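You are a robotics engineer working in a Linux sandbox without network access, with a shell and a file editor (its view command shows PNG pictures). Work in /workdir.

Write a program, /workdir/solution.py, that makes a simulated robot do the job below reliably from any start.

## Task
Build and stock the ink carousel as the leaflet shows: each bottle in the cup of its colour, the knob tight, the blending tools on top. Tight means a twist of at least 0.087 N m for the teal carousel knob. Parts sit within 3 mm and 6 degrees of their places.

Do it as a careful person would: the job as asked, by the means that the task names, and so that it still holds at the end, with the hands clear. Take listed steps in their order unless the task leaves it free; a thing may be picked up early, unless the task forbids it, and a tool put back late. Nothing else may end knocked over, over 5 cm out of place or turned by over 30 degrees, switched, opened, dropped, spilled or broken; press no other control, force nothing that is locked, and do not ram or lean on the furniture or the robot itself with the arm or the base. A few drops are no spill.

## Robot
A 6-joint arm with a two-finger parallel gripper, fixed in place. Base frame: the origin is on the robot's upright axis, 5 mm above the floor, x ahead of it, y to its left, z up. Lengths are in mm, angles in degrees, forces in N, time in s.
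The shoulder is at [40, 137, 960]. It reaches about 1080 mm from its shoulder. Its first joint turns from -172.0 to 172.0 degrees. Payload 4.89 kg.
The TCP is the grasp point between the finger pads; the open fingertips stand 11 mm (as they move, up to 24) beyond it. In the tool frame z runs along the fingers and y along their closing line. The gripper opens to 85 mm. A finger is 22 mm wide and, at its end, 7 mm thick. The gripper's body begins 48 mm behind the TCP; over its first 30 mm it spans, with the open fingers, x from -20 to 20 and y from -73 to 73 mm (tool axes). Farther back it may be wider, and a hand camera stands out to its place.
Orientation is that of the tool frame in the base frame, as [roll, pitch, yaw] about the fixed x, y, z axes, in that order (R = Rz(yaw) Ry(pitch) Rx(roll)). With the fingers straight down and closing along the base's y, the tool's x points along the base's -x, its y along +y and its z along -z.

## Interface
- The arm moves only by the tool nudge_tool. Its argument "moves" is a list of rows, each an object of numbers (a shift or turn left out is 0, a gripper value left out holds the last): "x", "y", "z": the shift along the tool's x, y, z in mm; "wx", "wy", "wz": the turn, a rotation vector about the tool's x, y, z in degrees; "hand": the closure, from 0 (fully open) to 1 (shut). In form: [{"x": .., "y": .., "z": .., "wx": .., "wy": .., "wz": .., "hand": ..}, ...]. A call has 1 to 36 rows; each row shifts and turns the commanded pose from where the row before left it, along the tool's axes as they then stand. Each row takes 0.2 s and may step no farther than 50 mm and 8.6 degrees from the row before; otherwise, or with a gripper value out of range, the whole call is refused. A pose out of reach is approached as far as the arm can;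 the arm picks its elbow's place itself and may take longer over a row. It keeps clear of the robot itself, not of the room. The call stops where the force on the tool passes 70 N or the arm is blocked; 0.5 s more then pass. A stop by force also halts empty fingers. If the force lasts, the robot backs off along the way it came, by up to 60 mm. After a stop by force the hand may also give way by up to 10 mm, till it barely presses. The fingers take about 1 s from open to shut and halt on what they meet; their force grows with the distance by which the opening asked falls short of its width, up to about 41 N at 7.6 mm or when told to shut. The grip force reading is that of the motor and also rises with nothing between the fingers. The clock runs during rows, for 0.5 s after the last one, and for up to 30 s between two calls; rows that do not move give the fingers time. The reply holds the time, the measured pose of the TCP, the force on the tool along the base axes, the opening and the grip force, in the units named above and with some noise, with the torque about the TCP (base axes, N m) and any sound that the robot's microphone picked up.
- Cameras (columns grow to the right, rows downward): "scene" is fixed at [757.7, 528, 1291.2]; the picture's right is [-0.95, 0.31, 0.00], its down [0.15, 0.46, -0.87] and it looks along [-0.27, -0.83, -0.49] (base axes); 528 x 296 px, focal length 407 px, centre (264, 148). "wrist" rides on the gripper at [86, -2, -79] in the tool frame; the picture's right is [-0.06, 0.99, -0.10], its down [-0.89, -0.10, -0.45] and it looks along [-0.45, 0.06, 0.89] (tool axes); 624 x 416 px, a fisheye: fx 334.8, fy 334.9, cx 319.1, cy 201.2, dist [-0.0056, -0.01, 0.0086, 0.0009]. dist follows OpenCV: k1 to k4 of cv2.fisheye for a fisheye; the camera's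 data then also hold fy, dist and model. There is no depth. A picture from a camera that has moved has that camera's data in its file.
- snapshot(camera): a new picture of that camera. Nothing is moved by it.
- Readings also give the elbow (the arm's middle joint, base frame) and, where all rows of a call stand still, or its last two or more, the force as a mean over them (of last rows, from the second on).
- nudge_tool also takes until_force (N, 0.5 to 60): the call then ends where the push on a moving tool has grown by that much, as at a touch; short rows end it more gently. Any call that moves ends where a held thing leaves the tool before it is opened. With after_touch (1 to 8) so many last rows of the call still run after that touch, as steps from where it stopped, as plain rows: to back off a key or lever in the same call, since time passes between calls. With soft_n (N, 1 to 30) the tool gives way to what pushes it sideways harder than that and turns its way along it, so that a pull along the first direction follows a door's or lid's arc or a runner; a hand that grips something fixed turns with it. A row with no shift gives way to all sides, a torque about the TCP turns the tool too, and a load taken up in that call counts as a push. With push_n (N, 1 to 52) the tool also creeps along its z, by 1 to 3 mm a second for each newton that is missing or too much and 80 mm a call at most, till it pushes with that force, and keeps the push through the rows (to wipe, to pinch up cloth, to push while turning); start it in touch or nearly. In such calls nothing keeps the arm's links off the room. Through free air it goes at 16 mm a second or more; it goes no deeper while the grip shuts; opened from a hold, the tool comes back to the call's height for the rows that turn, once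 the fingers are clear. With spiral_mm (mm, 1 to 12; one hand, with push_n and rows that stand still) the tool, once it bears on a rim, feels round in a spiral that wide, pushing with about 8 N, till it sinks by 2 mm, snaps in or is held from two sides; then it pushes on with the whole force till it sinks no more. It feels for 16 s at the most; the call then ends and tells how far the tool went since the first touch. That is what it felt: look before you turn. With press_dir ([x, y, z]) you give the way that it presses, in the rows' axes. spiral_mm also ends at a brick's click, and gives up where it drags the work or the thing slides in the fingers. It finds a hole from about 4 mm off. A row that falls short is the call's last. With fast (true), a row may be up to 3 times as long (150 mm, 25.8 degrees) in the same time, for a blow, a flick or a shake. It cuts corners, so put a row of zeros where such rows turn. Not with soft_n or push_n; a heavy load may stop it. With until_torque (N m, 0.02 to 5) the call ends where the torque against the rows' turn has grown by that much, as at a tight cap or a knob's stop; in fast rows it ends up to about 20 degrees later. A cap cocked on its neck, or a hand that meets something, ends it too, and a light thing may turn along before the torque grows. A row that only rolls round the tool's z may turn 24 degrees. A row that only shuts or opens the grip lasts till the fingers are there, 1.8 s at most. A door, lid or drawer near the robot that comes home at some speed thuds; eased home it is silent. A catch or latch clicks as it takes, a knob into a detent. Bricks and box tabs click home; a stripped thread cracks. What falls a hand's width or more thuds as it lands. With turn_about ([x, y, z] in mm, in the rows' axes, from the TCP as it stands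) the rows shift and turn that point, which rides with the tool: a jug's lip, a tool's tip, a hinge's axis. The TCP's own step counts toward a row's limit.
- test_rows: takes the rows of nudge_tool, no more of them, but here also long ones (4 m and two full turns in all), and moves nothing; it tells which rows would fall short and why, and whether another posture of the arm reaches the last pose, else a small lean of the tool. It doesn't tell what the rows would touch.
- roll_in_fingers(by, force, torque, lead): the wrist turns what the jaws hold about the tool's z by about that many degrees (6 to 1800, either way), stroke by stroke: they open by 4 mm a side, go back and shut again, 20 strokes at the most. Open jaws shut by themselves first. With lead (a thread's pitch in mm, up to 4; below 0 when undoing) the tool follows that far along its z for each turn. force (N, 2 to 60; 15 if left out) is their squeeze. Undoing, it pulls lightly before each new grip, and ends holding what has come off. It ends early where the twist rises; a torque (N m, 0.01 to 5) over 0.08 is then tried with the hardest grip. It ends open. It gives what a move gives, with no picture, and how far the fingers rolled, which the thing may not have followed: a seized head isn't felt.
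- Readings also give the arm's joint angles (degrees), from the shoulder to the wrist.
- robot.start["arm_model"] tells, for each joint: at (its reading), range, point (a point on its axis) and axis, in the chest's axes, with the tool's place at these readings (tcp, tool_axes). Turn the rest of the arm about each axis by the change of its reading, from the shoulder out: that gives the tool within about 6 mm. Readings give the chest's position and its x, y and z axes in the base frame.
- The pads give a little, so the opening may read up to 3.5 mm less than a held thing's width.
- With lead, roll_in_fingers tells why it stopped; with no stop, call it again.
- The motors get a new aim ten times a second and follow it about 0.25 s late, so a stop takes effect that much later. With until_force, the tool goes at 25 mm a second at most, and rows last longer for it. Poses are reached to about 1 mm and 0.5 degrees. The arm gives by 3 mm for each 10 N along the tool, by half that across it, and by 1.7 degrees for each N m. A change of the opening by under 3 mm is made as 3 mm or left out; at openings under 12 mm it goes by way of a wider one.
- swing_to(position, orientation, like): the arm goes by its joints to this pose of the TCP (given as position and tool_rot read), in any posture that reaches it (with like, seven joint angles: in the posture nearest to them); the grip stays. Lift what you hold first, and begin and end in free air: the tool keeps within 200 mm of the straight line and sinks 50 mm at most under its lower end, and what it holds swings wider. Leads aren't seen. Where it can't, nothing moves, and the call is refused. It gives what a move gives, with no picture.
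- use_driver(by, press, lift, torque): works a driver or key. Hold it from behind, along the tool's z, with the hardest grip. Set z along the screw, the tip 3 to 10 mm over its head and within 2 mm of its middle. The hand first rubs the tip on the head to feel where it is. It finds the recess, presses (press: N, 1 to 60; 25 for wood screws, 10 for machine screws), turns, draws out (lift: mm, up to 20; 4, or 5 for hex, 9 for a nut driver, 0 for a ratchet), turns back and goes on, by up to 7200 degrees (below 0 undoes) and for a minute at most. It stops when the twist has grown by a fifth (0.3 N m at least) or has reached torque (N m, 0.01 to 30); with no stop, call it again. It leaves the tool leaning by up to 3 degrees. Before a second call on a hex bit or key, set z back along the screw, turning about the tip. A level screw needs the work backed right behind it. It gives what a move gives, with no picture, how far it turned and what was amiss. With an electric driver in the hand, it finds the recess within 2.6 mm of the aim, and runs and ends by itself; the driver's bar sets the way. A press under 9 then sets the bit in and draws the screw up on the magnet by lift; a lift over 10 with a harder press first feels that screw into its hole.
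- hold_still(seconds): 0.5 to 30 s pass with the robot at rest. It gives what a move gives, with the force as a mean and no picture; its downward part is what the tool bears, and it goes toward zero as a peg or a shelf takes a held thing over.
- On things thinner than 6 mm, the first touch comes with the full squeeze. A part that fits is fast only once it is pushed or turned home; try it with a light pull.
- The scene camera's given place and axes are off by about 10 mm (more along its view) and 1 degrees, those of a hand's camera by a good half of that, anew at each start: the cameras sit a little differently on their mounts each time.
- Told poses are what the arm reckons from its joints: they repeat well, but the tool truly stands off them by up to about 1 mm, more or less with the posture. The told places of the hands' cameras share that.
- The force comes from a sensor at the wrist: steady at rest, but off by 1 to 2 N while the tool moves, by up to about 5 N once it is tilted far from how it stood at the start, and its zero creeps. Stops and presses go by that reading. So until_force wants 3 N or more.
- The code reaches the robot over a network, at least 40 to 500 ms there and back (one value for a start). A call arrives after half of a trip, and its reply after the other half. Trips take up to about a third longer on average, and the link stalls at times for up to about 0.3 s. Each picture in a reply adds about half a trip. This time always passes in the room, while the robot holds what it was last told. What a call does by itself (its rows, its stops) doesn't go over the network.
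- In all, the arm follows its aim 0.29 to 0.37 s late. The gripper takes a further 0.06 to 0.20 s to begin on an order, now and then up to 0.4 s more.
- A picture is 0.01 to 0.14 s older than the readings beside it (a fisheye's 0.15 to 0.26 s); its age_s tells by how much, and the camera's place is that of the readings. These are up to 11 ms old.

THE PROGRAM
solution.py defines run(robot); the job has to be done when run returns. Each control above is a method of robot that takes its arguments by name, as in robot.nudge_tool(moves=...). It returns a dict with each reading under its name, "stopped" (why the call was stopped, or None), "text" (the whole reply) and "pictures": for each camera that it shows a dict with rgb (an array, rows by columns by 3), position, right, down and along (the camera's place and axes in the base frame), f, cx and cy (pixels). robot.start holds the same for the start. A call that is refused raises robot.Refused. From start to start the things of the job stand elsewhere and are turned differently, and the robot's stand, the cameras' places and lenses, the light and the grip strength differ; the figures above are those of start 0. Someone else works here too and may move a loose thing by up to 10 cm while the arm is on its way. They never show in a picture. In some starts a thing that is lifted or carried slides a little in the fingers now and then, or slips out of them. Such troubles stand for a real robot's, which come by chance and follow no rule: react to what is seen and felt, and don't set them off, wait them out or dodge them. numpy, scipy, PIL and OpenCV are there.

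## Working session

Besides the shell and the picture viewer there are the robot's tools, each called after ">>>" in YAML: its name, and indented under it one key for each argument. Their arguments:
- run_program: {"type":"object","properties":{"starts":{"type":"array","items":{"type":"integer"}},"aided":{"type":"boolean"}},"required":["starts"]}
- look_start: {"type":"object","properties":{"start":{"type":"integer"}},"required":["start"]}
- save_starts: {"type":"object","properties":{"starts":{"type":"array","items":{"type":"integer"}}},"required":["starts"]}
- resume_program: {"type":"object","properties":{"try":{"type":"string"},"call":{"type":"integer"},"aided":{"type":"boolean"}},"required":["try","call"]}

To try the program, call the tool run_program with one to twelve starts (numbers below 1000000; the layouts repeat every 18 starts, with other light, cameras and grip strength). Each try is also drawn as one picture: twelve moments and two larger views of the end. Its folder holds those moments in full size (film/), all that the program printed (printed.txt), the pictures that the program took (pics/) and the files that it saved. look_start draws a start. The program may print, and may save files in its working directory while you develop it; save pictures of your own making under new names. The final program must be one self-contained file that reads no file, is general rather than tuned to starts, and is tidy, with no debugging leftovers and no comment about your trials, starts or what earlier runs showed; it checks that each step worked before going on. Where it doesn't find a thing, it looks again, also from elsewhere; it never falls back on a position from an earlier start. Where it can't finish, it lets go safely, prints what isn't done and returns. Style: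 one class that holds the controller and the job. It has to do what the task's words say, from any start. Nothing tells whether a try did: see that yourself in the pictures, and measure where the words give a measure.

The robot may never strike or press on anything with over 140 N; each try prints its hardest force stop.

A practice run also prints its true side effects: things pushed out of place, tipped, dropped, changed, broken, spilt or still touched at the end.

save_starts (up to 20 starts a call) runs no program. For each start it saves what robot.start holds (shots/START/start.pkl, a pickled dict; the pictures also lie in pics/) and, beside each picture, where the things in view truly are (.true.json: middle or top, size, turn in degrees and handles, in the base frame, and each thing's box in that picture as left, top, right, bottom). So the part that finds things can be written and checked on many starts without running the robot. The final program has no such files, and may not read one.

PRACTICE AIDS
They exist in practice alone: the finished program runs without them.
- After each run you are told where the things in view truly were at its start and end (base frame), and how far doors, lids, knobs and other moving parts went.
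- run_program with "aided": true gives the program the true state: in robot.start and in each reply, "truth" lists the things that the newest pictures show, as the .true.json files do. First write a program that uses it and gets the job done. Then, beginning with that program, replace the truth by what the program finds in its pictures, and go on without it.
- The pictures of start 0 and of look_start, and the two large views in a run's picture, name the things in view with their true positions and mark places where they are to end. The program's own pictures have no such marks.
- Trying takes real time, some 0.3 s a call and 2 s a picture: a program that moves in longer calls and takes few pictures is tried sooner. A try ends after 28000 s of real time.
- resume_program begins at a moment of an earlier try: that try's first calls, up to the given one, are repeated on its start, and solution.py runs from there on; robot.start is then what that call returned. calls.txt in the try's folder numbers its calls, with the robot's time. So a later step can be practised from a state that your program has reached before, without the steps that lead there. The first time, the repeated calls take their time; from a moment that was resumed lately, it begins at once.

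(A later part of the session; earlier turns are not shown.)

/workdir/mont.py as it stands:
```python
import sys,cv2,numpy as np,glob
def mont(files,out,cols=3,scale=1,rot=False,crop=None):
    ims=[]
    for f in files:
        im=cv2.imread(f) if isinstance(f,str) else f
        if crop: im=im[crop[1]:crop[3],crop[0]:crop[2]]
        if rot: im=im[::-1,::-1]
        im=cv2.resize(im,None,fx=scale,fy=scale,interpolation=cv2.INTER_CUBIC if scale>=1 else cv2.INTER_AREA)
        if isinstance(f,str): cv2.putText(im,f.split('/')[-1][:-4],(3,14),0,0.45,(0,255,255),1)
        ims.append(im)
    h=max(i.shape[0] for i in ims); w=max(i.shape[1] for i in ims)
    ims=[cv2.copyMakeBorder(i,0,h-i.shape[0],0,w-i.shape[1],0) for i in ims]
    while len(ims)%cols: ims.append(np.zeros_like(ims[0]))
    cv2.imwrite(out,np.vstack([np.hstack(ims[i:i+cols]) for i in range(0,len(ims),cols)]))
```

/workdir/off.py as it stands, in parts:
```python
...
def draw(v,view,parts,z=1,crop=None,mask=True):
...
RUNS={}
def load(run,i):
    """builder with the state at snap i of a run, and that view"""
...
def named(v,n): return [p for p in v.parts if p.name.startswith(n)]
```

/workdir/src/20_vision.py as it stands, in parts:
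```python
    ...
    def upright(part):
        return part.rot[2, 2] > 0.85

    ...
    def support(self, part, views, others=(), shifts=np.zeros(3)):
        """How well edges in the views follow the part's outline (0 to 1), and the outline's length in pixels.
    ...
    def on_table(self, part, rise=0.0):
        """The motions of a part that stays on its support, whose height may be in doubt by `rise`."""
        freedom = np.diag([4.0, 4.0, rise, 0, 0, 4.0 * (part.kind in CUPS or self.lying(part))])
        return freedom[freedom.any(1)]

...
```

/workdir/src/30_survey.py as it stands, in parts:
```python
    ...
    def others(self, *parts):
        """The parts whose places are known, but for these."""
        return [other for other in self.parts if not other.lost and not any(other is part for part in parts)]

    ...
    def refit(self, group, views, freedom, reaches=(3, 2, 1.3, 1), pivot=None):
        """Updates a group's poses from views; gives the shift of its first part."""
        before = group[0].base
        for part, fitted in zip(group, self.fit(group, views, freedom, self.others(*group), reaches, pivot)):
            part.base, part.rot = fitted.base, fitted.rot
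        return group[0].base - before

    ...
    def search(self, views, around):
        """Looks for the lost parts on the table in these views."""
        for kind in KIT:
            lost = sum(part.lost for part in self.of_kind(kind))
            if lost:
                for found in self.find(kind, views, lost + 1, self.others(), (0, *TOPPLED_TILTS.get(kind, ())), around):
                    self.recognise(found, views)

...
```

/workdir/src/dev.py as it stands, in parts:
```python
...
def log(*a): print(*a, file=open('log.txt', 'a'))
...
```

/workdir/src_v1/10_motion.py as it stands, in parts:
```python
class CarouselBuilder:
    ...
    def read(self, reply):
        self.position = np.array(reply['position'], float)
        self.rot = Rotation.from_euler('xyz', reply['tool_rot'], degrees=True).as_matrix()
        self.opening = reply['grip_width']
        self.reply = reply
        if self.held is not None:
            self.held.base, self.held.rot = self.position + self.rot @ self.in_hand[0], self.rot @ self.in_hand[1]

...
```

```bash
cd /workdir && cat src/40_plan.py
```

```text
    # ---------------------------------------------------------------- planning

    def clear_height(self):
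        """The height above which the hand and what it holds pass over every part."""
        return max(self.surface(part)[:, 2].max() for part in self.carousel()) + 22

    def hand_points(self, opening):
        """Points on the hand in the tool frame: those on the pads, and the rest."""
        boxes = self.finger_boxes(min(opening, FULL_OPENING)) + list(HAND_BOXES)
        return (np.concatenate([self.box_points(*box, 4) for box in boxes[:4]]),
                np.concatenate([self.box_points(*box, 8) for box in boxes[4:]]))

    @staticmethod
    def endwise(part, rot):
        return abs(part.rot[:, 2] @ rot[:, 1]) > 0.7

    def grip_width(self, part, rot):
        if self.endwise(part, rot):
            return self.shapes[part.kind].height * self.scale
        return (GRIPS[part.kind][2] if self.upright(part) else TOPPLED_GRIPS[part.kind][1]) * self.scale

    def grip_position(self, part, rot):
        """Where the TCP goes to grip a part with the tool turned so."""
        (height, depth), axis = np.multiply(GRIPS[part.kind][:2], self.scale), part.rot[:, 2]
        point, slope = part.base + axis * height, axis @ rot
        if not self.upright(part):
            point = self.middle(part) if self.endwise(part, rot) else part.base + axis * TOPPLED_GRIPS[part.kind][0] * self.scale
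            depth, slope = min(point[2] - self.table - 2, 10.0), rot[2]
        sine, cosine = abs(slope[[0, 2]])
        from_side = min(11.0, 0.6 * depth / max(sine, 1e-6)) if self.upright(part) or self.endwise(part, rot) else 11.0
        from_tip = (depth - from_side * sine) / cosine
        return point - rot @ [np.sign(slope[0]) * (from_side - 11), 0, self.fingertip(self.grip_width(part, rot)) - from_tip]

    def grips(self, part):
        """Families of tool orientations for gripping a part; within a family it sits alike in the hand."""
        axis = part.rot[:, 2]
        if not self.lying(part):
            lean = Rotation.align_vectors([axis * np.sign(axis[2])], [UP])[0].as_matrix()
            return [[lean @ pointing(heading, pitch) for heading in HEADINGS] for pitch in PITCHES]
        sides = (0, 180) + (90, 270) * bool(self.shapes[part.kind].height * self.scale < FULL_OPENING - 5 and abs(axis[2]) < 0.2)
        return [[pointing(azimuth_of(axis) + side, pitch)] for side in sides for pitch in PITCHES + (54, -54)]

    def arm_cost(self, position, rot, tall_points):
        """How awkward a pose is for the arm; it is kept over the area that the parts show to be open."""
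        arm = self.posture(position, rot)
        if min(arm.spare, self.posture(position + UP * 90, rot).spare) < 6 or abs(arm.roll) > 166:
            return np.inf
        corners = np.r_[[position - rot[:, 2] * 190], arm.chain]
        links = np.concatenate([np.linspace(a, b, 4) for a, b in zip(corners, corners[1:])])
        gap = min(cdist(links, tall_points).min(), links[:, 2].min() - self.table) - LINK_RADIUS
        if gap < 5:
            return np.inf
        spots = np.r_[np.array([[0, 50, -55], [0, -50, -55], [85, 0, -100], [-40, 0, -110]]) @ rot.T + position, links]
        sizes = np.r_[np.full(4, 20.0), np.full(len(links), LINK_RADIUS)]
        outside = (spots[:, :2] @ self.open_area[:, :2].T + self.open_area[:, 2]).max(1) + sizes
        intrusion = (outside - 25 - 0.4 * (spots[:, 2] - self.table)).max()
        return (0.5 * max(intrusion, 0) + 0.6 * max(30 - gap, 0) + 0.3 * max(30 - arm.spare, 0)
                + max(-106 - arm.swing, 0) + 0.15 * max(330 - np.hypot(*arm.chain[1, :2]), 0)
                + 0.015 * abs(arm.roll) + 0.1 * max(abs(arm.roll) - 140, 0))

    def gap_above(self, points, obstacles):
        """The least gap between obstacles and points that come straight down to their places, and the nearest obstacle."""
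        gap, nearest = 40.0, None
        for part in obstacles:
            shape, middle = self.shapes[part.kind], self.middle(part)
            size = np.hypot(shape.radius, shape.height / 2) * self.scale + 12
            near = points[(np.linalg.norm((points - middle)[:, :2], axis=1) < size) & (points[:, 2] < middle[2] + size)]
            if len(near):
                rises = np.arange(0, max(middle[2] + size - near[:, 2].min(), 1), 7.0)
                least = self.distance(part, near + rises[:, None, None] * UP).min()
                if least < gap:
                    gap, nearest = least, part
        return gap, nearest

    def best_pose(self, options, opening, obstacles, bound, stroke=None):
        """The cheapest of (cost, position, rot) options that is clear and in reach, if it costs less than the bound.

        With a stroke, the hand is to move on that way from the pose.
        """
        pads, rest = self.hand_points(opening)
        shifts = [np.zeros(3)] if stroke is None else np.linspace(0, stroke, 5)
        tall = np.concatenate([self.surface(part)[::4] for part in obstacles])
        tall = tall[tall[:, 2] > self.table + 50]
        options = sorted(((cost + max(self.arm_cost(position + shift, rot, tall) for shift in shifts[::4]), position, rot)
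                          for cost, position, rot in options), key=lambda option: option[0])
        clear, refusals = [], 0
        while refusals < 10:
            if clear and (not options or clear[0][0] <= min(options[0][0], bound)):
                cost, position, rot = clear.pop(0)
                if cost >= bound:
                    break
                if self.reachable(self.way_to(position, rot) + [(position + shifts[-1], rot)]):
                    return Record(cost=cost, position=position, rot=rot)
                refusals += 1
            elif options and options[0][0] < bound:
                cost, position, rot = options.pop(0)
                points = np.r_[pads, rest] @ rot.T + position
                gap, nearest = self.gap_above(np.concatenate([points + shift for shift in shifts]), obstacles)
                if gap <= 2 and not nearest.mounted:
                    self.blockers.append(nearest)
                gap = min(gap, points[len(pads):, 2].min() - self.table)
                if gap > 2:
                    clear = sorted(clear + [(cost + 2.5 * max(10 - gap, 0), position, rot)], key=lambda option: option[0])
            else:
                break
        return None

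    def plan_setting(self, part, position, rot, seat, bound=WORST_COST):
        """The best pose for setting a part on a seat after gripping it at this pose."""
        axis = part.rot[:, 2] @ rot
        if self.endwise(part, rot):
            pitch = np.degrees(np.arcsin(-rot[2, 0])) if seat.tilt else np.inf
        else:
            pitch = min(wrap(np.degrees(np.arctan2(-axis[0], -axis[2])) + np.array([seat.tilt, -seat.tilt])), key=abs)
        cost = 0.2 * abs(pitch) + 3 * (pitch < -5) + 3 * abs(rot[2, 0]) + 12 * self.endwise(part, rot)
        if abs(pitch) > seat.most_pitch or cost >= bound:
            return None
        options, base, relative = [], (part.base - position) @ rot, rot.T @ part.rot
        for heading in HEADINGS + azimuth_of(seat.carrier.rot[:, 0]):
            setting = pointing(heading, pitch)
            place = self.seat_place(seat, part.kind, setting @ relative)
            crosswise = 8 * (1 + setting @ axis @ unit(place * [1, 1, 0])) if seat.tilt else 0.0
            options.append((cost + crosswise, place - setting @ base, setting))
        return self.best_pose(options, self.grip_width(part, rot) + RELEASE_PLAY, self.others(part), bound)

    def plan(self, part, seat):
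        """The tool's orientations for taking a part and for setting it on a seat; None if there are none."""
        best, bound, obstacles = None, WORST_COST, self.others(part)
        gap, cover = self.gap_above(self.surface(part) + UP * 6, obstacles)
        self.blockers = [cover] if gap < -1 and not cover.mounted else []
        for rots in self.grips(part) if gap > -1 else ():
            setting = self.plan_setting(part, self.grip_position(part, rots[0]), rots[0], seat, bound)
            taking = setting and self.best_pose([(0.0, self.grip_position(part, rot), rot) for rot in rots],
                                                self.grip_width(part, rots[0]) + GRIP_PLAY, obstacles, bound - setting.cost)
            if taking:
                best, bound = (taking.rot, setting.rot), taking.cost + setting.cost
        return best

    def room_at(self, spots, part):
        """The free room round a part at each of these spots on the table."""
        room = np.linalg.norm((spots - self.foot.base)[:, :2], axis=1) - self.shapes['large tray'].radius * self.scale - 30
        for other in self.others(part):
            room = np.minimum(room, cdist(spots[:, :2], self.surface(other)[::5, :2]).min(1))
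        return room - self.shapes[part.kind].radius * self.scale

    def plan_push(self, part):
        """A pose and a stroke for the shut fingers that slide a part along the table to more room."""
        best, bound, obstacles = None, WORST_COST, self.others(part)
        points, middle = self.surface(part), self.middle(part)
        height = min(points[:, 2].max() - self.table - 1, 12.0)
        for direction in np.arange(0, 360, 12):
            along = polar(1, direction)
            way = points + np.linspace(10, PUSH_LENGTH, 7)[:, None, None] * along
            if min(self.distance(other, way).min() for other in obstacles) < -1.5:
                continue
            end = middle + along * PUSH_LENGTH
            cost = (30 - min(self.room_at(end[None], part)[0], 30) + max(np.hypot(*end[:2]) - 850, 0) / 4
                    + max((self.work_area @ np.r_[end[:2], 1]).max(), 0) / 2) / 2
            behind = np.r_[middle[:2], self.table + height] + along * (((points - middle) @ along).min() - 18)
            options = []
            for side, pitch, offset in product((90, -90), (0, 15, 27, 37), (-8, -4, 0, 4, 8)):
                rot = pointing(direction + side, pitch)
                from_tip = (height - 1.5 - (11 - offset) * abs(rot[2, 0])) / abs(rot[2, 2])
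                if from_tip > 1:
                    options.append((cost + pitch / 10 + abs(offset) / 2,
                                    behind - rot @ [offset, 0, self.fingertip(0) - from_tip], rot))
            pose = cost < bound and self.best_pose(options, 0.0, obstacles, bound, along * (PUSH_LENGTH + 10))
            if pose:
                best, bound = (pose.position, pose.rot, along * (PUSH_LENGTH + 10)), pose.cost
        return best

    @staticmethod
    def make_seat(carrier, offset, entry, tilt=0.0, most_pitch=56.0):
        """A place on a carrier, in nominal mm; a part meets the post or cup there `entry` above it."""
        return Record(carrier=carrier, offset=np.array(offset, float), entry=entry, tilt=tilt, most_pitch=most_pitch)

    def seat_place(self, seat, kind=None, rot=None):
        """Where the base of a part on this seat is."""
        place = seat.carrier.base + seat.carrier.rot @ seat.offset * self.scale
        if seat.tilt:
            return self.resting(kind, place, seat.tilt, azimuth_of(rot[:, 2])).base
        return place

    def free_seat(self, part, tilt=0.0):
        """A roomy spot on the table within easy reach, near the part if there is a choice."""
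        spots = np.array([polar(radius, azimuth, self.table) for radius in range(565, 760 if tilt else 830, 15)
                          for azimuth in np.arange(LAST_AZIMUTH, 60, 1.5)])
        spots = spots[(spots[:, :2] @ self.work_area[:, :2].T + self.work_area[:, 2]).max(1) < -25]
        away = np.linalg.norm((spots - part.base)[:, :2], axis=1)
        merit = np.minimum(self.room_at(spots, part), 90 if tilt else 60) - 0.04 * away - 100 * (away < 60)
        return self.make_seat(Record(base=spots[merit.argmax()], rot=np.eye(3), mounted=False), (0, 0, 0), 0, tilt)

    def raised(self, position, rot):
        """The pose above this one that clears all parts, drawn in toward the robot as far as its reach asks."""
        lowest = (np.concatenate(self.hand_points(self.opening)) @ rot[2]).min()
        if self.held is not None:
            lowest = min(lowest, ((self.surface(self.held) - self.position) @ self.rot @ rot[2]).min())
        position = np.r_[position[:2], max(self.clear_height() - lowest, position[2])]
        while self.posture(position, rot).spare < 12:
            position = position - polar(8, azimuth_of(position))
        return position, rot

    def way_to(self, position, rot):
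        """The poses that lead up, across and straight down to a pose."""
        ends = []
        for spot, attitude in ((self.position, self.rot), (position, rot)):
            top = self.raised(spot, attitude)
            ends.append([(np.r_[spot[:2], min(spot[2] + 90, top[0][2])], attitude), top])
        across = [ends[0][1], ends[1][1]]
        turning = abs(self.attitude(*across[0]) - self.attitude(*across[1]))[0] > 60
        if turning or abs(wrap(azimuth_of(position) - azimuth_of(self.position))) > 45:
            across = [(polar(np.clip(np.hypot(*spot[:2]), 610, 700), max(azimuth_of(spot), -65), spot[2]), attitude)
                      for spot, attitude in across]
            return ends[0] + across + ends[1][::-1] + [(position, rot)]
        return ends[0] + ends[1][::-1] + [(position, rot)]
```

```bash
cd /workdir && cat src/50_job.py src/dev.py build.py ed.py
```

```text
    # ---------------------------------------------------------------- handling

    def settle(self, goal, rot):
        """Trims the tool's pose until the readings agree with it."""
        for _ in range(3):
            if np.linalg.norm((goal - self.position) * [1, 1, 0.3]) < 0.4:
                break
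            self.move([(goal, rot)], step=10)

    def hold(self, part):
        """Notes a part's present pose as its pose in the hand."""
        self.held, self.in_hand = part, ((part.base - self.position) @ self.rot, self.rot.T @ part.rot)

    def withdraw(self):
        """Draws the empty hand straight up, clear of all parts."""
        self.move(self.way_to(self.position, self.rot)[:2], step=25)

    def let_go(self):
        self.held = None
        self.set_opening(self.opening + RELEASE_PLAY + 1)
        self.withdraw()

    def approach(self, position, rot):
        """Takes the empty hand to a pose, feeling its way down; tells whether nothing was in the way."""
        way = self.way_to(position, rot)
        return self.move(way[:-1]) and self.move(way[-1:], step=5, until_force=6)

    def take(self, part, rot, overview):
        """Grips a part and lifts it; tells whether it is in the hand."""
        width, yaw = self.grip_width(part, rot), azimuth_of(part.rot[:, 2])
        self.set_opening(width + GRIP_PLAY)
        grip = self.grip_position(part, rot)
        above = UP * (self.surface(part)[:, 2].max() + 8 - (self.hand_points(width)[0] @ rot[2]).min() - grip[2])
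        if not self.approach(grip + above, rot):
            return False
        view = self.snap()
        shift = self.refit([part], [view], self.on_table(part), (6, 4, 2, 1.3))
        if np.linalg.norm(shift) > 5 or self.in_place(part, view) is False:
            return False
        self.refit([part], [view, overview], self.on_table(part, 0.5), (2, 1.3, 1))
        if self.lying(part):
            rot = turn(UP * (azimuth_of(part.rot[:, 2]) - yaw)) @ rot
        grip = self.grip_position(part, rot)
        self.settle(grip + above, rot)
        self.move([(grip, rot)], step=4, until_force=5)
        if self.position[2] - grip[2] > 2.5:
            return False
        self.set_opening(width - GRIPS[part.kind][3])
        if abs(self.opening - width) > 3.5:
            self.set_opening(width + GRIP_PLAY)
            return False
        part.base = part.base - self.rot[:, 1] * ((self.middle(part) - self.position) @ self.rot[:, 1])
        self.hold(part)
        self.gripped_width = self.opening
        self.move([(self.position + UP * 25, rot)], step=8)
        return self.check_hold(self.snap())

    def holding(self):
        """Whether the fingers still have the part between them; one that has slipped out counts as lost."""
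        if self.held is not None and self.opening < self.gripped_width - 4:
            self.held.lost, self.held = True, None
        return self.held is not None

    def check_hold(self, view):
        """Whether the part is still in the hand; follows it if it has slid in the fingers."""
        if self.holding():
            part, across, zero = self.held, self.rot[:, 1], np.zeros(3)
            slides = np.outer(np.arange(-4, 18, 0.5), -UP)
            slid = placed(part, part.base + slides[self.support(part, [view], (), slides)[0].argmax()])
            freedom = np.array([np.r_[2 * UP, zero], np.r_[across / 2, zero], np.r_[np.cross(across, UP), zero],
                                np.r_[zero, 3 * across]])
            slid = self.fit([slid], [view], freedom, (), (5, 3, 2, 1.3, 1), self.position + self.rot[:, 2] * 15)[0]
            if self.support(slid, [view])[0] > max(self.support(part, [view])[0] + 0.12, LEAST_SUPPORT):
                part.base, part.rot = slid.base, slid.rot
                self.hold(part)
        return self.held is not None

    def push_clear(self, part):
        """Slides a part that can't be gripped to where it has more room; tells whether there was a way to."""
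        plan = self.plan_push(part)
        if plan is not None:
            position, rot, stroke = plan
            self.set_opening(0)
            if self.approach(position + UP * 2, rot):
                self.move([(position, rot)], step=1, until_force=4)
                position[2] = max(position[2], self.position[2] + 0.5)
                self.move([(position, rot), (position + stroke, rot)], step=5, until_force=8)
                self.move([(self.position - unit(stroke) * 5 + UP * 3, rot)], step=5)
                part.base, part.lost = part.base + stroke, True
            self.withdraw()
        return plan is not None

    def hover(self, seat, rot, height):
        """The tool's pose that has the held part this high above its seat."""
        base, relative = self.in_hand
        if not seat.tilt:
            rot = Rotation.align_vectors([UP], [rot @ relative[:, 2]])[0].as_matrix() @ rot
        return self.seat_place(seat, self.held.kind, rot @ relative) + UP * height - rot @ base, rot

    def bring(self, seat, rot):
        """Carries the held part to just above a seat and lines it up; tells whether that went well."""
        height = seat.entry * self.scale + 7
        arrived = self.move(self.way_to(*self.hover(seat, rot, height))[:-2], step=30)
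        if not (self.check_hold(self.snap()) and arrived):
            return False
        arrived = self.move(self.way_to(*self.hover(seat, rot, height))[-2:], step=5, until_force=6)
        view = self.snap()
        if not (self.check_hold(view) and arrived):
            return False
        if seat.carrier.mounted:
            self.track_carousel([view, self.carousel_view], seat.carrier, 0.5)
            merit, length = self.support(self.top_tray(), [view], self.others(self.top_tray()))
            if length > 150 and merit < LEAST_SUPPORT:
                return False
        self.settle(*self.hover(seat, rot, height))
        return True

    def lower(self, seat, rot, enough):
        """Lowers the held part till it rests less than `enough` above its seat, feeling for the hole or cup."""
        entry = seat.entry * self.scale
        probes = [polar(radius, azimuth_of(rot[:, 0]) + angle) for radius in (1.3, 2.6)
                  for angle in (0, 180, 60, 240, 120, 300)]
        aside, height = np.zeros(3), np.inf
        for _ in range(24):
            before, entered, aim = height, height < entry - 2.5, min(height, 0) - 3
            position, rot = self.hover(seat, rot, aim)
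            free = self.move([(position + aside, rot)], step=4 if entered else 2.5, until_force=9 if entered else 4.5)
            height = self.position[2] - position[2] + aim
            if not self.holding() or height < -7:
                return False
            if height < enough and (not free or height > aim + 0.7):
                return True
            if before - height < 0.5:
                if not probes or len(probes) % 6 == 0 and not self.check_hold(self.snap()):
                    return False
                aside = aside + probes.pop(0) * 0.4 if entered else probes.pop(0)
                clear = UP * (self.position[2] + 2.5 - position[2])
                self.move([(self.position + UP * 2.5, rot), (position + aside + clear, rot)], step=3)
        return False

    def deliver(self, seat, rot):
        """Sets the held part on a seat and lets go; tells whether it got there."""
        part = self.held
        if not self.bring(seat, rot):
            return False
        if part.kind == 'knob' and seat.carrier is self.foot:
            done = self.lower(seat, rot, seat.entry * self.scale) and self.screw_down(seat)
        else:
            done = self.lower(seat, rot, 2.5 if seat.carrier.mounted else 6.0)
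        if done:
            self.let_go()
            part.rot = self.resting(part.kind, tilt=seat.tilt, yaw=azimuth_of(part.rot[:, 2 if seat.tilt else 0])).rot
            part.base = self.seat_place(seat, part.kind, part.rot)
        return done

    def put_down(self):
        """Frees the hand after a try that failed: what it holds goes back on the table, unless that is stuck."""
        part = self.held
        if self.holding() and self.move(self.way_to(self.position, self.rot)[:2], step=5, until_force=7):
            for tilt in (0, *TOPPLED_TILTS.get(part.kind, ())[:1]):
                seat = self.free_seat(part, tilt)
                setting = self.holding() and self.plan_setting(part, self.position, self.rot, seat)
                if setting:
                    self.deliver(seat, setting.rot)
        if self.holding():
            drop = self.surface(part)[:, 2].min() - self.table + 3
            self.move([(self.position - UP * drop, self.rot)], step=3, until_force=5)
            self.let_go()
            part.lost = True
        self.withdraw()

    def transfer(self, part, seat):
        """One try at moving a part to a seat; tells whether it got there, or None if the hand has no way to."""
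        overview = self.inspect(part)
        plan = self.plan(part, seat)
        if plan is None:
            return None
        if self.take(part, plan[0], overview) and self.deliver(seat, plan[1]):
            return True
        self.put_down()
        return False

    def set_aside(self, part, depth=0):
        """Moves a part to a free spot, upright if that can be done, or else moves what hems it in.

        Tells whether there was anything to try.
        """
        for tilt in (0,) if self.upright(part) else (0, *TOPPLED_TILTS[part.kind][:1]):
            spot = self.free_seat(part, tilt).carrier.base
            self.review(self.look_at(spot), spot)
            self.find_lost()
            if self.transfer(part, self.free_seat(part, tilt)) is not None:
                return True
        blockers = sorted({id(other): other for other in self.blockers}.values(), key=lambda other: self.apart(other, part))
        if not depth and any(self.set_aside(other, 1) for other in blockers[:3]):
            return True
        return self.push_clear(part)

    # ---------------------------------------------------------------- the knob

    def twist(self):
        return self.reply['torque'][2]

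    def screw_down(self, seat):
        """Screws the held knob down stroke by stroke; tells whether it has come tight on the small tray."""
        knob, width, turned, start = self.held, self.opening, 0.0, self.position.copy()
        seated = self.hover(seat, self.rot, 0.0)[0][2]
        while self.holding() and turned < 360 * (seat.entry * self.scale / THREAD_PITCH + 2):
            roll, idle = self.reply['joint angles'][-1], self.twist()
            row = {'wz': 8.0, 'z': 8 * THREAD_PITCH / 360}
            options = {'push_n': 3} if turned < 300 else {}
            free = self.nudge([row] * int(np.clip((165 - roll) / 8, 1, 36)), until_torque=0.06, **options)
            for _ in range(0 if free else 60):
                if self.twist() - idle > TIGHT:
                    return self.position[2] < seated + 3
                if self.reply['joint angles'][-1] > 170:
                    break
                self.nudge([{'wz': 0.6, 'hand': 1.0}])
            turned += self.reply['joint angles'][-1] - roll
            self.held = None
            self.set_opening(width + 10)
            position = np.r_[start[:2], max(start[2] - turned * THREAD_PITCH / 360, seated)]
            rot = pointing(self.posture(position, pointing(0)).swing + 130)
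            self.move([(position, rot)])
            self.settle(position, rot)
            self.set_opening(width - 6)
            self.held = knob
        return False

    # ---------------------------------------------------------------- the job

    def seated(self, part):
        """Whether the part shows on its seat, from above or else from one side."""
        for aside in (0, -90, 90):
            if not self.inspect_carousel(aside):
                break
            shift = self.refit([part], [self.carousel_view], self.on_table(part))
            there = np.linalg.norm(shift) < 3.5 and self.in_place(part, self.carousel_view)
            self.reseat()
            if there:
                return True
        return False

    def install(self, part, seat):
        """Puts a part on its seat on the carousel and sees that it is there."""
        part.seat = seat
        for _ in range(12):
            done = self.transfer(part, seat)
            if done is None and not self.set_aside(part):
                break
            over_seat = np.linalg.norm((part.base - self.seat_place(seat))[:2]) < 6
            if done or part.lost and over_seat and part.kind != 'knob':
                part.base, part.rot = self.seat_place(seat), turn(UP * azimuth_of(part.rot[:, 0]))
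                part.mounted, part.lost = True, False
                if self.seated(part):
                    return
                part.mounted, part.lost = False, True
            if not self.inspect_carousel():
                raise RuntimeError('the carousel is not to be found')
        raise RuntimeError('the %s could not be put in its place' % part.name)

    def make_room(self):
        """Moves loose parts away from where the large tray will hang over them or bar the hand."""
        for part in self.others(self.foot):
            radius = self.shapes[part.kind].radius
            needed = (self.shapes['large tray'].radius + radius) * self.scale + (15 if part.kind in ('ring', 'knob') else 6)
            for _ in range(4):
                if part.mounted or part.kind == 'large tray' or np.linalg.norm(part.base - self.foot.base) > needed:
                    break
                self.set_aside(part)

    def on_post(self, height, **limits):
        return self.make_seat(self.foot, UP * height, self.shapes['foot'].height - height, **limits)

    def in_cup(self, tray, index):
        count, circle, _, _, floor, rim = CUPS[tray.kind]
        return self.make_seat(tray, polar(circle, 360 * index / count, floor), rim - floor)

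    def build(self):
        """The leaflet's steps, in their order."""
        self.take_stock()
        (large,), (small,), (spacer,), (knob,) = map(self.of_kind, ('large tray', 'small tray', 'spacer', 'knob'))
        rings = sorted(self.of_kind('ring'), key=lambda ring: np.linalg.norm(ring.base - self.foot.base))
        bottles = {bottle.ink: bottle for bottle in self.of_kind('bottle')}
        self.inspect_carousel()
        self.install(rings[0], self.on_post(16))
        self.make_room()
        self.install(large, self.on_post(24.7))
        for ink in INKS:
            self.install(bottles[ink], self.in_cup(large, large.cups.index(ink)))
        self.install(spacer, self.on_post(61))
        self.install(rings[1], self.on_post(123))
        self.install(small, self.on_post(132))
        self.install(knob, self.on_post(160, most_pitch=5))
        for index, tool in enumerate(self.of_kind('tool')):
            self.install(tool, self.in_cup(small, index))

    def run(self):
        try:
            self.build()
            print('The carousel is built and stocked.')
        except (RuntimeError, self.robot.Refused) as trouble:
            print('Stopped:', trouble)


def run(robot):
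    CarouselBuilder(robot).run()
import pickle, time, traceback, copy
np.set_printoptions(suppress=True, precision=1, linewidth=250)
DROP={}; LATE=16; SKIP=()
#OPT
def log(*a): print(*a, file=open('log.txt', 'a'))
SK=('clock','position','tool_rot','force','mean force','torque','grip_width','grasp_force','elbow','chest position','chest axes','joint angles',"joints allow a turn about the tool's z of")
class Dev(CarouselBuilder):
    def __init__(s, robot):
        s.rng=np.random.default_rng(int(abs(robot.start['position'][0])*10)); s.pics=[]; s.truth=robot.start.get('truth',[]); super().__init__(robot)
    def tr(s,part):
        T=[t for t in s.truth if part.kind.split()[0] in t['name'] and part.name.split()[0] in t['name']]
        if not T: return ''
        t=min(T,key=lambda t:np.linalg.norm(s.middle(part)-t['centre']))
        return 'err %s tilt %s'%(s.middle(part)-t['centre'],t['tilt'])
    def snap(s):
        rep=s.robot.snapshot(camera='wrist'); c=rep['pictures']['wrist']; s.truth=rep.get('truth',[])
        s.pics.append(dict(c,rgb=None,p=s.position,R=s.rot,w=s.opening,state=(s.mount,s.table,s.scale,copy.deepcopy(s.parts)),held=[i for i,p in enumerate(s.parts) if p is s.held],truth=s.truth,by=traceback.extract_stack()[-2].name))
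        return s.make_view(c,s.position,s.rot,s.opening)
    def nudge(s,rows,**o):
        r=super().nudge(rows,**o)
        extra=[l[:200].replace("the force on the tool changed by as much as was asked; the commanded pose now lies on the row's line, as far along as the tool got",'FORCE') for l in s.reply['text'].split('\n') if l.split(':')[0] not in SK]
        if extra or 'until_torque' in o or len(rows)==1: log('      .',s.reply['clock'],s.position,'F',s.reply['force'],'T',s.reply['torque'][2],'w',s.opening,'j6',s.reply['joint angles'][-1],extra)
        return r
    def reachable(s,w):
        r=super().reachable(w)
        if not r:
            rows=s.rows_through(w,130,44)
            log('    unreachable',w[-1][0],s.attitude(*w[-1]),len(rows),s.robot.test_rows(moves=rows[:36])['text'][:170])
        return r
    def take_stock(s):
        super().take_stock(); log('stock mount',s.mount,'table %.1f scale %.4f'%(s.table,s.scale),[(t['foot_top_z'],t['size']) for t in s.truth[:1]],s.tr(s.foot))
    def plan(s,part,seat):
        t=time.process_time(); r=super().plan(part,seat)
        log('PLAN',part.name,part.base,'r%.0f'%np.hypot(*part.base[:2]),'->',s.seat_place(seat,part.kind,np.eye(3)),'aside'*(not seat.carrier.mounted),r and [s.attitude(part.base,r[0])[[0,2]],s.attitude(s.foot.base,r[1])[[0,2]]],'%.1fs'%(time.process_time()-t),'pic',len(s.pics),'t',s.reply['clock']); return r
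    def refit(s,group,views,*a,**k):
        r=super().refit(group,views,*a,**k); by=traceback.extract_stack()[-2].name
        if by!='review': log('    refit',by,group[0].name,len(views),r,'sup %.2f %.0f'%s.support(group[0],views[:1],s.others(group[0])),s.tr(group[0]))
        return r
    def check_hold(s,view):
        p=s.held; a=s.support(p,[view]); b=p.base; r=super().check_hold(view); log('    hold',r,'w',s.opening,'sup %.2f %.0f'%a,s.tr(p),'pic',len(s.pics)-1,'' if b is p.base else 'NOTE slid %s'%(p.base-b)); return r
    def plan_push(s,part):
        t=time.process_time(); r=super().plan_push(part); log('NOTE push',part.name,s.middle(part),r and (r[0],s.attitude(r[0],r[1]),r[2]),'%.1fs'%(time.process_time()-t)); return r
    def bring(s,seat,rot):
        p=s.held
        if DROP and not hasattr(p,'dropped') and s.rng.random()<DROP.get(p.kind,0):
            p.dropped=True; rows=s.rows_through(s.way_to(*s.hover(seat,rot,seat.entry*s.scale+7))[:-2],30)
            k=int(s.rng.integers(2,min(len(rows),LATE)+1)); w=s.opening; rows=rows[:k]; rows[max(k-2,0)]['hand']=1-(w+7)/85.2
            s.nudge(rows); s.set_opening(w-7); log('NOTE drop',p.name,p.base,'k',k,'from post %.0f'%s.apart(p,s.foot)); return s.holding()
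        p.dropped=True
        return super().bring(seat,rot)
    def install(s,part,seat):
        if part.name.split()[0] in SKIP: return
        try: super().install(part,seat)
        except RuntimeError as e:
            if not DROP: raise
            log('NOTE GAVE UP',e,'pic',len(s.pics)-1)
            gone=[p for p in s.parts if p.lost]
            s.parts=[p for p in s.parts if not p.lost]
            if any(p.kind not in ('bottle','tool') for p in gone+[part]): raise
    def lower(s,seat,rot,*a):
        p=s.held; r=super().lower(seat,rot,*a); log('  lower',r,p.base-s.seat_place(seat,p.kind,p.rot)); return r
    def find_lost(s):
        L=[p for p in s.parts if p.lost]
        if L: log('  LOST',[(p.name,s.tr(p)) for p in L],'pic',len(s.pics)-1)
        old=[(p,p.base) for p in s.parts]; t=time.process_time(); super().find_lost()
        if L: log('  FOUND',[(p.name,p.base,p.rot[:,2],s.tr(p)) for p,b in old if np.linalg.norm(b-p.base)>4],'pic',len(s.pics)-1,'%.0fs'%(time.process_time()-t))
for _n in ('take','screw_down','seated','set_aside','find_carousel'):
    def _w(s,*a,_n=_n,**k):
        r=getattr(CarouselBuilder,_n)(s,*a,**k)
        if not r or _n in ('screw_down','set_aside'): log('  '+_n.upper(),r,'pic',len(s.pics)-1)
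        return r
    setattr(Dev,_n,_w)
def run(robot):
    b=Dev(robot); build=b.build
    def wrapped():
        try: build(); log('DONE')
        except Exception: log('FAILED',traceback.format_exc()[-700:]); raise
    b.build=wrapped
    try: b.run()
    finally: pickle.dump(b.pics,open('log.pkl','wb')); log('cpu %.0f'%time.process_time())
import glob,sys
s=''.join(open(f).read() for f in sorted(glob.glob('src/[0-9]*.py')))
if len(sys.argv)>1: s+=open('src/dev.py').read().replace('#OPT',' '.join(sys.argv[2:]))
compile(s,'solution.py','exec'); open('solution.py','w').write(s); print(s.count('\n'),'lines')
def sub(p,a,b):
    p='src/'+p; s=open(p).read(); assert s.count(a)==1,(p,a,s.count(a)); open(p,'w').write(s.replace(a,b))
def between(p,a,b,new):
    p='src/'+p; s=open(p).read(); i=s.index(a); j=s.index(b,i) if b else len(s); open(p,'w').write(s[:i]+new+s[j:])
H,M,V,S,P,J,D='00_head.py 10_motion.py 20_vision.py 30_survey.py 40_plan.py 50_job.py dev.py'.split()
```

```bash
cd /workdir && cat off.py rep.py drops.py seg.py; ls; ls tries 2>/dev/null | tail -30; df -h . | tail -1
```

```text
import pickle, time, sys, numpy as np
np.set_printoptions(suppress=True,precision=2,linewidth=200)
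import glob
exec(''.join(open(f).read() for f in sorted(glob.glob('src/[0-9]*.py'))))
from mont import mont
def data(k):
    d='runs/%s_start%d/'%('007' if k<12 else '008' if k<18 else '017',k)
    return pickle.load(open(d+'log.pkl','rb')),pickle.load(open(d+'truth.pkl','rb'))
_sh={}
def new():
    v=CarouselBuilder.__new__(CarouselBuilder); v.parts=[]; v.held=None; v.mount=np.zeros(6); v.scale=1.0; v.table=740.0
    if not _sh: _sh.update({k:v.build_shape(k) for k in SECTIONS})
    v.shapes=_sh; return v
def draw(v,view,parts,z=1,crop=None,mask=True):
    im=view.rgb[:,:,::-1].copy()
    if mask: im[view.free<0.5]=im[view.free<0.5]//2+np.uint8([60,0,0])
    im=cv2.resize(im,None,fx=z,fy=z,interpolation=cv2.INTER_CUBIC); Q=[]
    for p in parts:
        q=((v.outline_in(p,view,[o for o in parts if o is not p])[1]+.5)*z).astype(int); Q.append(q)
        for a in q: cv2.circle(im,tuple(map(int,a)),1 if z>2 else 0,(0,255,0),-1)
    if crop:
        c=((v.project(view,v.middle(parts[0]))+.5)*z).astype(int); r=crop*z
        im=cv2.copyMakeBorder(im,r,r,r,r,0)[max(c[1],0):max(c[1],0)+2*r,max(c[0],0):max(c[0],0)+2*r]
    return im
import copy, os
RUNS={}
def load(run,i):
    """builder with the state at snap i of a run, and that view"""
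    if run not in RUNS:
        RUNS[run]=(pickle.load(open('runs/%s/log.pkl'%run,'rb')),sorted(glob.glob('runs/%s/pics/*wrist*.png'%run)))
    L,F=RUNS[run]; c=dict(L[i]); F=F[len(F)-len(L):]
    c['rgb']=cv2.imread(F[i])[:,:,::-1].copy()
    v=new(); v.mount,v.table,v.scale,parts=c['state'][:4]; v.parts=copy.deepcopy(parts)
    v.position,v.rot,v.opening=c['p'],c['R'],c['w']
    if v.parts: v.foot=v.of_kind('foot')[0]
    if c['held']: v.hold(v.parts[c['held'][0]])
    return v,v.make_view(c,c['p'],c['R'],c['w']),c
def named(v,n): return [p for p in v.parts if p.name.startswith(n)]
import sys,re,glob
run=sys.argv[1]
for d in sorted(glob.glob('runs/%s_start*'%run),key=lambda d:int(d.split('start')[1])):
    if len(sys.argv)>2 and d.split('start')[1] not in sys.argv[2:]: continue
    print('==',d)
    try: L=open(d+'/log.txt').read().split('\n')
    except Exception: print('no log',open(d+'/printed.txt').read()[-500:]); continue
    name=''
    for i,l in enumerate(L):
        if l.startswith('PLAN'): name=l[5:].split('[')[0]
        show=any(k in l for k in ('stock','LOST','FOUND','TAKE','BRING','SET_ASIDE','SEATED','SCREW_DOWN False','lower False','left the tool','aside','None','blocked','thud','NOTE'))
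        m=re.search(r'err \[(.*?)\] tilt (\d+)',l)
        if m and 'hold' in l:
            e=list(map(float,m.group(1).split()))
            show|=(2.6<max(map(abs,e))<40 or int(m.group(2))>2)
        if l.startswith('FAILED'): print('\n'.join(x[:150] for x in L[i:] if x.strip() and '~~' not in x and '^^' not in x)[-330:]); break
        if show: print(name,'|',re.sub(' +',' ',l.strip().replace('array','').replace('; the commanded pose is now the measured one',''))[:170])
import sys,re,glob,numpy as np
run=sys.argv[1]
for d in sorted(glob.glob('runs/%s_start*'%run),key=lambda d:int(d.split('start')[1])):
    L=open(d+'/log.txt').read().split('\n'); I=[i for i,l in enumerate(L) if l.startswith('NOTE drop') or 'left the tool' in l and not any(x.startswith('NOTE drop') for x in L[i:i+3])]
    out=[]
    for i,j in zip(I,I[1:]+[len(L)]):
        m=re.match(r'NOTE drop (\w+).*?\[(.*?)\] k (\d+) from post (\d+)',L[i])
        s='%s k%s p%s'%(m.group(1),m.group(3),m.group(4)) if m else 'REAL '+[l for l in L[:i] if l.startswith('PLAN')][-1].split()[1]+' z'+L[i].split(']')[0].split()[-1]
        e=re.search(r"LOST.*?err \[(.*?)\] tilt (\d+)",' '.join(L[i:i+6]))
        if e: s+=' d%.0f t%s'%(np.hypot(*list(map(float,e.group(1).split()))[:2]),e.group(2))
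        B='\n'.join(L[i:j])
        for k,n in (('SET_ASIDE True','A'),('NOTE push','P'),('TAKE False','T'),('lower False','L'),('SEATED','S'),('GAVE UP','GAVEUP')):
            if B.count(k): s+=' %s%d'%(n,B.count(k))
        out.append(s)
    print(d[9:],' | '.join(out))
import sys,re
run,key,n=sys.argv[1],sys.argv[2],int(sys.argv[3]); skip=int(sys.argv[4]) if len(sys.argv)>4 else 0
L=open('runs/%s/log.txt'%run).read().split('\n'); i=[k for k,l in enumerate(L) if re.search(key,l)][skip]
print('==',run); u=0
for l in L[i:]:
    if 'unreachable' in l:
        u+=1
        if u>1: continue
    else: u=0
    if 'track_carousel' in l or re.search(r'refit take .* 2 \[',l): continue
    print(re.sub(' +',' ',l.strip().replace('array','').replace('; the commanded pose is now the measured one','').replace('stopped in row','r'))[:190]); n-=1
    if not n: break
base.py
build.py
c1.py
cal0.npy
devbase.py
drops.py
ed.py
geo.py
m1.py
m2.py
m3.py
meas.py
mont.py
off.py
pics
rep.py
runs
seg.py
shots
solution.py
src
src_v1
start0
survey_collect.py
t1.py
t10.py
t11.py
t2.py
t3.py
t4.py
t5.py
t6.py
t7.py
t8.py
t9.py
v
/dev/vda        252G  3.8G   78G   5% /
```

```bash
cd /workdir && ls runs | tr '\n' ' ' | sed 's/_start/:/g'; cat > t12.py <<'E'
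from off import *
import re,collections
S=collections.defaultdict(list)
for d in sorted(glob.glob('runs/01[89]_start*')+glob.glob('runs/020_start*')):
    if not os.path.exists(d+'/log.pkl'): continue
    L=open(d+'/log.txt').read().split('\n'); run=d[5:]
    for i,l in enumerate(L):
        if l.startswith('PLAN') and 'None' not in l:
            pic=int(re.search(r'pic (\d+)',l).group(1)); name=l[5:].split(' [')[0]
            nxt=[x for x in L[i+1:i+25] if x.startswith('PLAN') or 'TAKE False' in x or 'hold True' in x]
            ok=bool(nxt) and 'hold True' in nxt[0]
            b=np.array(list(map(float,l.split('[')[1].split(']')[0].split())))
            try:
                v,view,c=load(run,pic-1); v2,view2,c2=load(run,pic)
            except Exception as e: continue
            if c2.get('by')!='take': continue
            p=min(named(v2,name),key=lambda p:np.linalg.norm(p.base-b))
            a=v2.support(p,[view],v2.others(p))
            v2.refit([p],[view2],v2.on_table(p),(6,4,2,1.3)); a2=v2.support(p,[view2],v2.others(p))
            S[p.kind,bool(v2.upright(p)),ok].append((a[0],a2[0]))
    RUNS.clear()
for k in sorted(S):
    a=np.array(S[k]); print(k,len(a),'over',np.percentile(a[:,0],[0,5,50,100]),'close',np.percentile(a[:,1],[0,5,50,100]))
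E
time python t12.py
```

```text
002:1 003:0 005:0 006:0 007:0 007:1 007:10 007:11 007:2 007:3 007:4 007:5 007:6 007:7 007:8 007:9 008:12 008:13 008:14 008:15 008:16 008:17 009:0 010:0 011:0 012:0 013:0 014:0 015:0 016:0 017:19 017:20 017:21 017:25 017:27 017:28 017:31 017:32 018:0 018:21 018:25 019:1 019:10 019:11 019:13 019:14 019:2 019:3 019:4 019:5 019:6 019:8 019:9 020:10 020:11 020:12 020:15 020:16 020:2 020:7 020:9 ('bottle', False, False) 14 over [-0.09 -0.07 -0.01  0.16] close [-0.    0.    0.1   0.19]
('bottle', False, True) 80 over [-0.15 -0.05  0.    0.72] close [-0.04 -0.02  0.1   0.72]
('bottle', True, True) 201 over [-0.25 -0.04  0.66  0.83] close [-0.17 -0.02  0.67  0.83]
('knob', False, True) 2 over [-0.06 -0.05  0.03  0.11] close [0.01 0.02 0.05 0.08]
('knob', True, True) 18 over [-0.19 -0.09  0.75  0.84] close [-0.07 -0.02  0.52  0.84]
('large tray', True, False) 2 over [0.78 0.78 0.79 0.79] close [0.04 0.07 0.37 0.69]
('large tray', True, True) 21 over [-0.02 -0.02  0.75  0.79] close [-0.02  0.    0.69  0.76]
('ring', False, True) 1 over [0.05 0.05 0.05 0.05] close [-0.09 -0.09 -0.09 -0.09]
('ring', True, True) 43 over [-0.16 -0.02  0.84  0.89] close [-0.04  0.01  0.76  0.83]
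('small tray', True, True) 15 over [-0.02 -0.01  0.81  0.84] close [-0.04 -0.01  0.71  0.78]
('spacer', False, False) 11 over [-0.08 -0.07 -0.03  0.03] close [-0.04 -0.04  0.02  0.28]
('spacer', False, True) 6 over [-0.12 -0.11 -0.05  0.06] close [0.07 0.08 0.19 0.26]
('spacer', True, False) 3 over [-0.06 -0.06 -0.05  0.  ] close [0.07 0.07 0.11 0.13]
('spacer', True, True) 21 over [-0.02 -0.02  0.8   0.88] close [-0.06 -0.01  0.74  0.88]
('tool', False, False) 1 over [0.03 0.03 0.03 0.03] close [0.02 0.02 0.02 0.02]
('tool', False, True) 21 over [-0.06 -0.06 -0.    0.16] close [-0.04 -0.02  0.09  0.24]
('tool', True, True) 63 over [-0.14 -0.08  0.54  0.69] close [-0.1  -0.01  0.57  0.7 ]
real	0m40.786s
user	0m36.624s
sys	0m1.045s
```

```bash
cd /workdir && for r in 020_start16 020_start9 020_start11 019_start1; do python -c "
import pickle,glob
L=pickle.load(open('runs/$r/log.pkl','rb')); F=sorted(glob.glob('runs/$r/pics/*wrist*.png')); print(len(L),len(F),F[:2],F[-2:])"; grep -c snapshot runs/$r/calls.txt; done; head -8 runs/020_start16/calls.txt | cut -c1-150
```

```text
192 193 ['runs/020_start16/pics/000_wrist.png', 'runs/020_start16/pics/003_wrist.png'] ['runs/020_start16/pics/988_wrist.png', 'runs/020_start16/pics/999_wrist.png']
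192
354 355 ['runs/020_start9/pics/000_wrist.png', 'runs/020_start9/pics/003_wrist.png'] ['runs/020_start9/pics/986_wrist.png', 'runs/020_start9/pics/996_wrist.png']
354
492 493 ['runs/020_start11/pics/000_wrist.png', 'runs/020_start11/pics/003_wrist.png'] ['runs/020_start11/pics/989_wrist.png', 'runs/020_start11/pics/998_wrist.png']
492
145 146 ['runs/019_start1/pics/000_wrist.png', 'runs/019_start1/pics/003_wrist.png'] ['runs/019_start1/pics/717_wrist.png', 'runs/019_start1/pics/723_wrist.png']
145
1 0.1 s test_rows
2 2.3 s nudge_tool
3 2.4 s snapshot
4 2.6 s test_rows
5 5.4 s nudge_tool
6 5.5 s snapshot
7 5.7 s test_rows
8 9.7 s nudge_tool
```

```bash
cd /workdir && sed -i "s|sorted(glob.glob('runs/%s/pics/\*wrist\*.png'%run))|sorted(glob.glob('runs/%s/pics/*wrist*.png'%run),key=lambda f:int(f.split('/')[-1].split('_')[0]))|" off.py && python t12.py
```

```text
('bottle', False, False) 14 over [0.53 0.54 0.56 0.76] close [0.31 0.31 0.4  0.69]
('bottle', False, True) 80 over [0.38 0.47 0.68 0.79] close [0.47 0.55 0.71 0.83]
('bottle', True, True) 201 over [0.   0.6  0.72 0.83] close [0.45 0.57 0.74 0.83]
('knob', False, True) 2 over [0.7  0.7  0.73 0.75] close [0.58 0.59 0.69 0.81]
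('knob', True, True) 18 over [0.72 0.73 0.81 0.84] close [0.5  0.53 0.72 0.84]
('large tray', True, False) 2 over [0.78 0.78 0.79 0.79] close [0.04 0.07 0.37 0.69]
('large tray', True, True) 21 over [0.72 0.73 0.77 0.8 ] close [0.62 0.65 0.71 0.77]
('ring', False, True) 1 over [0.69 0.69 0.69 0.69] close [0.73 0.73 0.73 0.73]
('ring', True, True) 43 over [0.81 0.82 0.85 0.89] close [0.   0.7  0.78 0.83]
('small tray', True, True) 15 over [0.75 0.78 0.83 0.86] close [0.67 0.67 0.73 0.78]
('spacer', False, False) 11 over [0.33 0.33 0.35 0.37] close [0.21 0.22 0.24 0.27]
('spacer', False, True) 6 over [0.82 0.83 0.89 0.9 ] close [0.62 0.66 0.88 0.93]
('spacer', True, False) 3 over [0.31 0.31 0.37 0.37] close [0.2  0.21 0.24 0.24]
('spacer', True, True) 21 over [0.68 0.77 0.84 0.89] close [0.73 0.73 0.83 0.89]
('tool', False, False) 1 over [0.74 0.74 0.74 0.74] close [0.69 0.69 0.69 0.69]
('tool', False, True) 21 over [0.55 0.62 0.7  0.76] close [0.44 0.56 0.69 0.73]
('tool', True, True) 63 over [0.44 0.5  0.59 0.74] close [0.35 0.53 0.6  0.7 ]
```

```bash
cd /workdir && cat > t13.py <<'E'
from off import *
import collections
S=collections.defaultdict(list)
for d in sorted(glob.glob('runs/01[89]_start*')+glob.glob('runs/020_start*')):
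    if not os.path.exists(d+'/log.pkl'): continue
    v,view,c=load(d[5:],13)
    for p in v.parts: S[p.kind].append(p.merit)
    RUNS.clear()
for k in S: print(k,np.percentile(S[k],[0,5,50]))
ims=[]
for run,i,n in (('020_start9',40,None),('020_start9',41,None),('020_start11',408,'tool'),('020_start11',409,'tool')):
    v,view,c=load(run,i); print(c['by'],[(p.name,p.base,p.rot[:,2]) for p in v.parts if not v.upright(p)],[(t['name'],t['centre'],t['tilt']) for t in c['truth'] if t.get('tilt',0)>20])
    ims.append(draw(v,view,[p for p in v.parts if not v.upright(p)],1,mask=False))
mont(ims,'v/a.png',2)
E
python t13.py; python seg.py 020_start11 'pic 408' 14
```

```text
foot [0.75 0.76 0.8 ]
large tray [0.63 0.65 0.69]
small tray [0.69 0.7  0.76]
spacer [0.79 0.8  0.83]
tool [0.6  0.63 0.72]
bottle [0.49 0.58 0.7 ]
ring [0.66 0.72 0.81]
knob [0.86 0.86 0.9 ]
look_from [('purple bottle', array([   28.76, -1015.12,   757.44]), array([-0.7 ,  0.72,  0.  ])), ('yellow bottle', array([ 183.28, -896.45,  757.44]), array([0.26, 0.97, 0.  ]))] [('sealed yellow ink bottle', [191.0, -864.0, 758.0], 90), ('sealed purple ink bottle', [2.0, -992.0, 756.0], 90)]
take [('purple bottle', array([   28.09, -1015.82,   757.44]), array([-0.68,  0.73,  0.  ])), ('yellow bottle', array([ 183.52, -896.34,  757.44]), array([0.26, 0.97, 0.  ]))] [('sealed yellow ink bottle', [191.0, -864.0, 758.0], 90), ('sealed purple ink bottle', [2.0, -992.0, 756.0], 90)]
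look_from [('tool', array([ 874.43, -194.39,  763.6 ]), array([ 0.93,  0.34, -0.12])), ('tool', array([ 613.82, -774.08,  763.6 ]), array([ 0.99, -0.01, -0.12])), ('pink bottle', array([ 661.28, -902.14,  757.2 ]), array([0.79, 0.61, 0.  ]))] [('black spacer tube', [583.0, -430.0, 833.0], 180), ('sealed blue ink bottle', [546.0, -410.0, 15.0], 90), ('sealed pink ink bottle', [689.0, -881.0, 755.0], 90), ('wooden blending tool', [909.0, -182.0, 757.0], 97)]
look_from [('tool', array([ 874.37, -195.01,  763.6 ]), array([ 0.93,  0.34, -0.12])), ('tool', array([ 613.82, -774.08,  763.6 ]), array([ 0.99, -0.01, -0.12])), ('pink bottle', array([ 661.28, -902.14,  757.2 ]), array([0.79, 0.61, 0.  ]))] [('black spacer tube', [583.0, -430.0, 833.0], 180), ('sealed blue ink bottle', [546.0, -410.0, 15.0], 90), ('sealed pink ink bottle', [689.0, -881.0, 755.0], 90), ('wooden blending tool', [909.0, -182.0, 757.0], 97)]
== 020_start11
TAKE False pic 408
SET_ASIDE True pic 408
PLAN tool [ 874. -195.3 763.6] r896 -> [ 553.1 -456.8 877.8] None 0.1s pic 411 t 3266.7
PLAN tool [ 874. -194.8 763.6] r895 -> [ 788.2 -226. 745.1] aside None 0.1s pic 413 t 3273.0
PLAN tool [ 873.9 -195.1 763.6] r895 -> [ 684.5 -186.5 763.6] aside [([-160., 36.]), ([-18., 36.])] 1.0s pic 415 t 3279.6
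. 3305.4 [ 918.7 -179.7 831.6] F [0.9, 0.9, -1.4] T 0.03 w 35.6 j6 138.5 ['r 17: FORCE']
TAKE False pic 414
SET_ASIDE True pic 414
PLAN tool [ 874.5 -195.1 763.6] r896 -> [ 552.9 -456.8 877.8] None 0.1s pic 417 t 3317.8
PLAN tool [ 874.3 -194.8 763.6] r896 -> [ 788.2 -226. 745.1] aside None 0.1s pic 419 t 3323.9
PLAN tool [ 874.1 -195.3 763.6] r896 -> [ 684.5 -186.5 763.6] aside [([-159.8, 36. ]), ([-18., 36.])] 1.0s pic 421 t 3330.5
. 3356.5 [ 918.9 -179.8 831.6] F [0.7, -0.3, -1.3] T 0.13 w 35.6 j6 138.1 ['r 17: FORCE']
TAKE False pic 420
SET_ASIDE True pic 420
```

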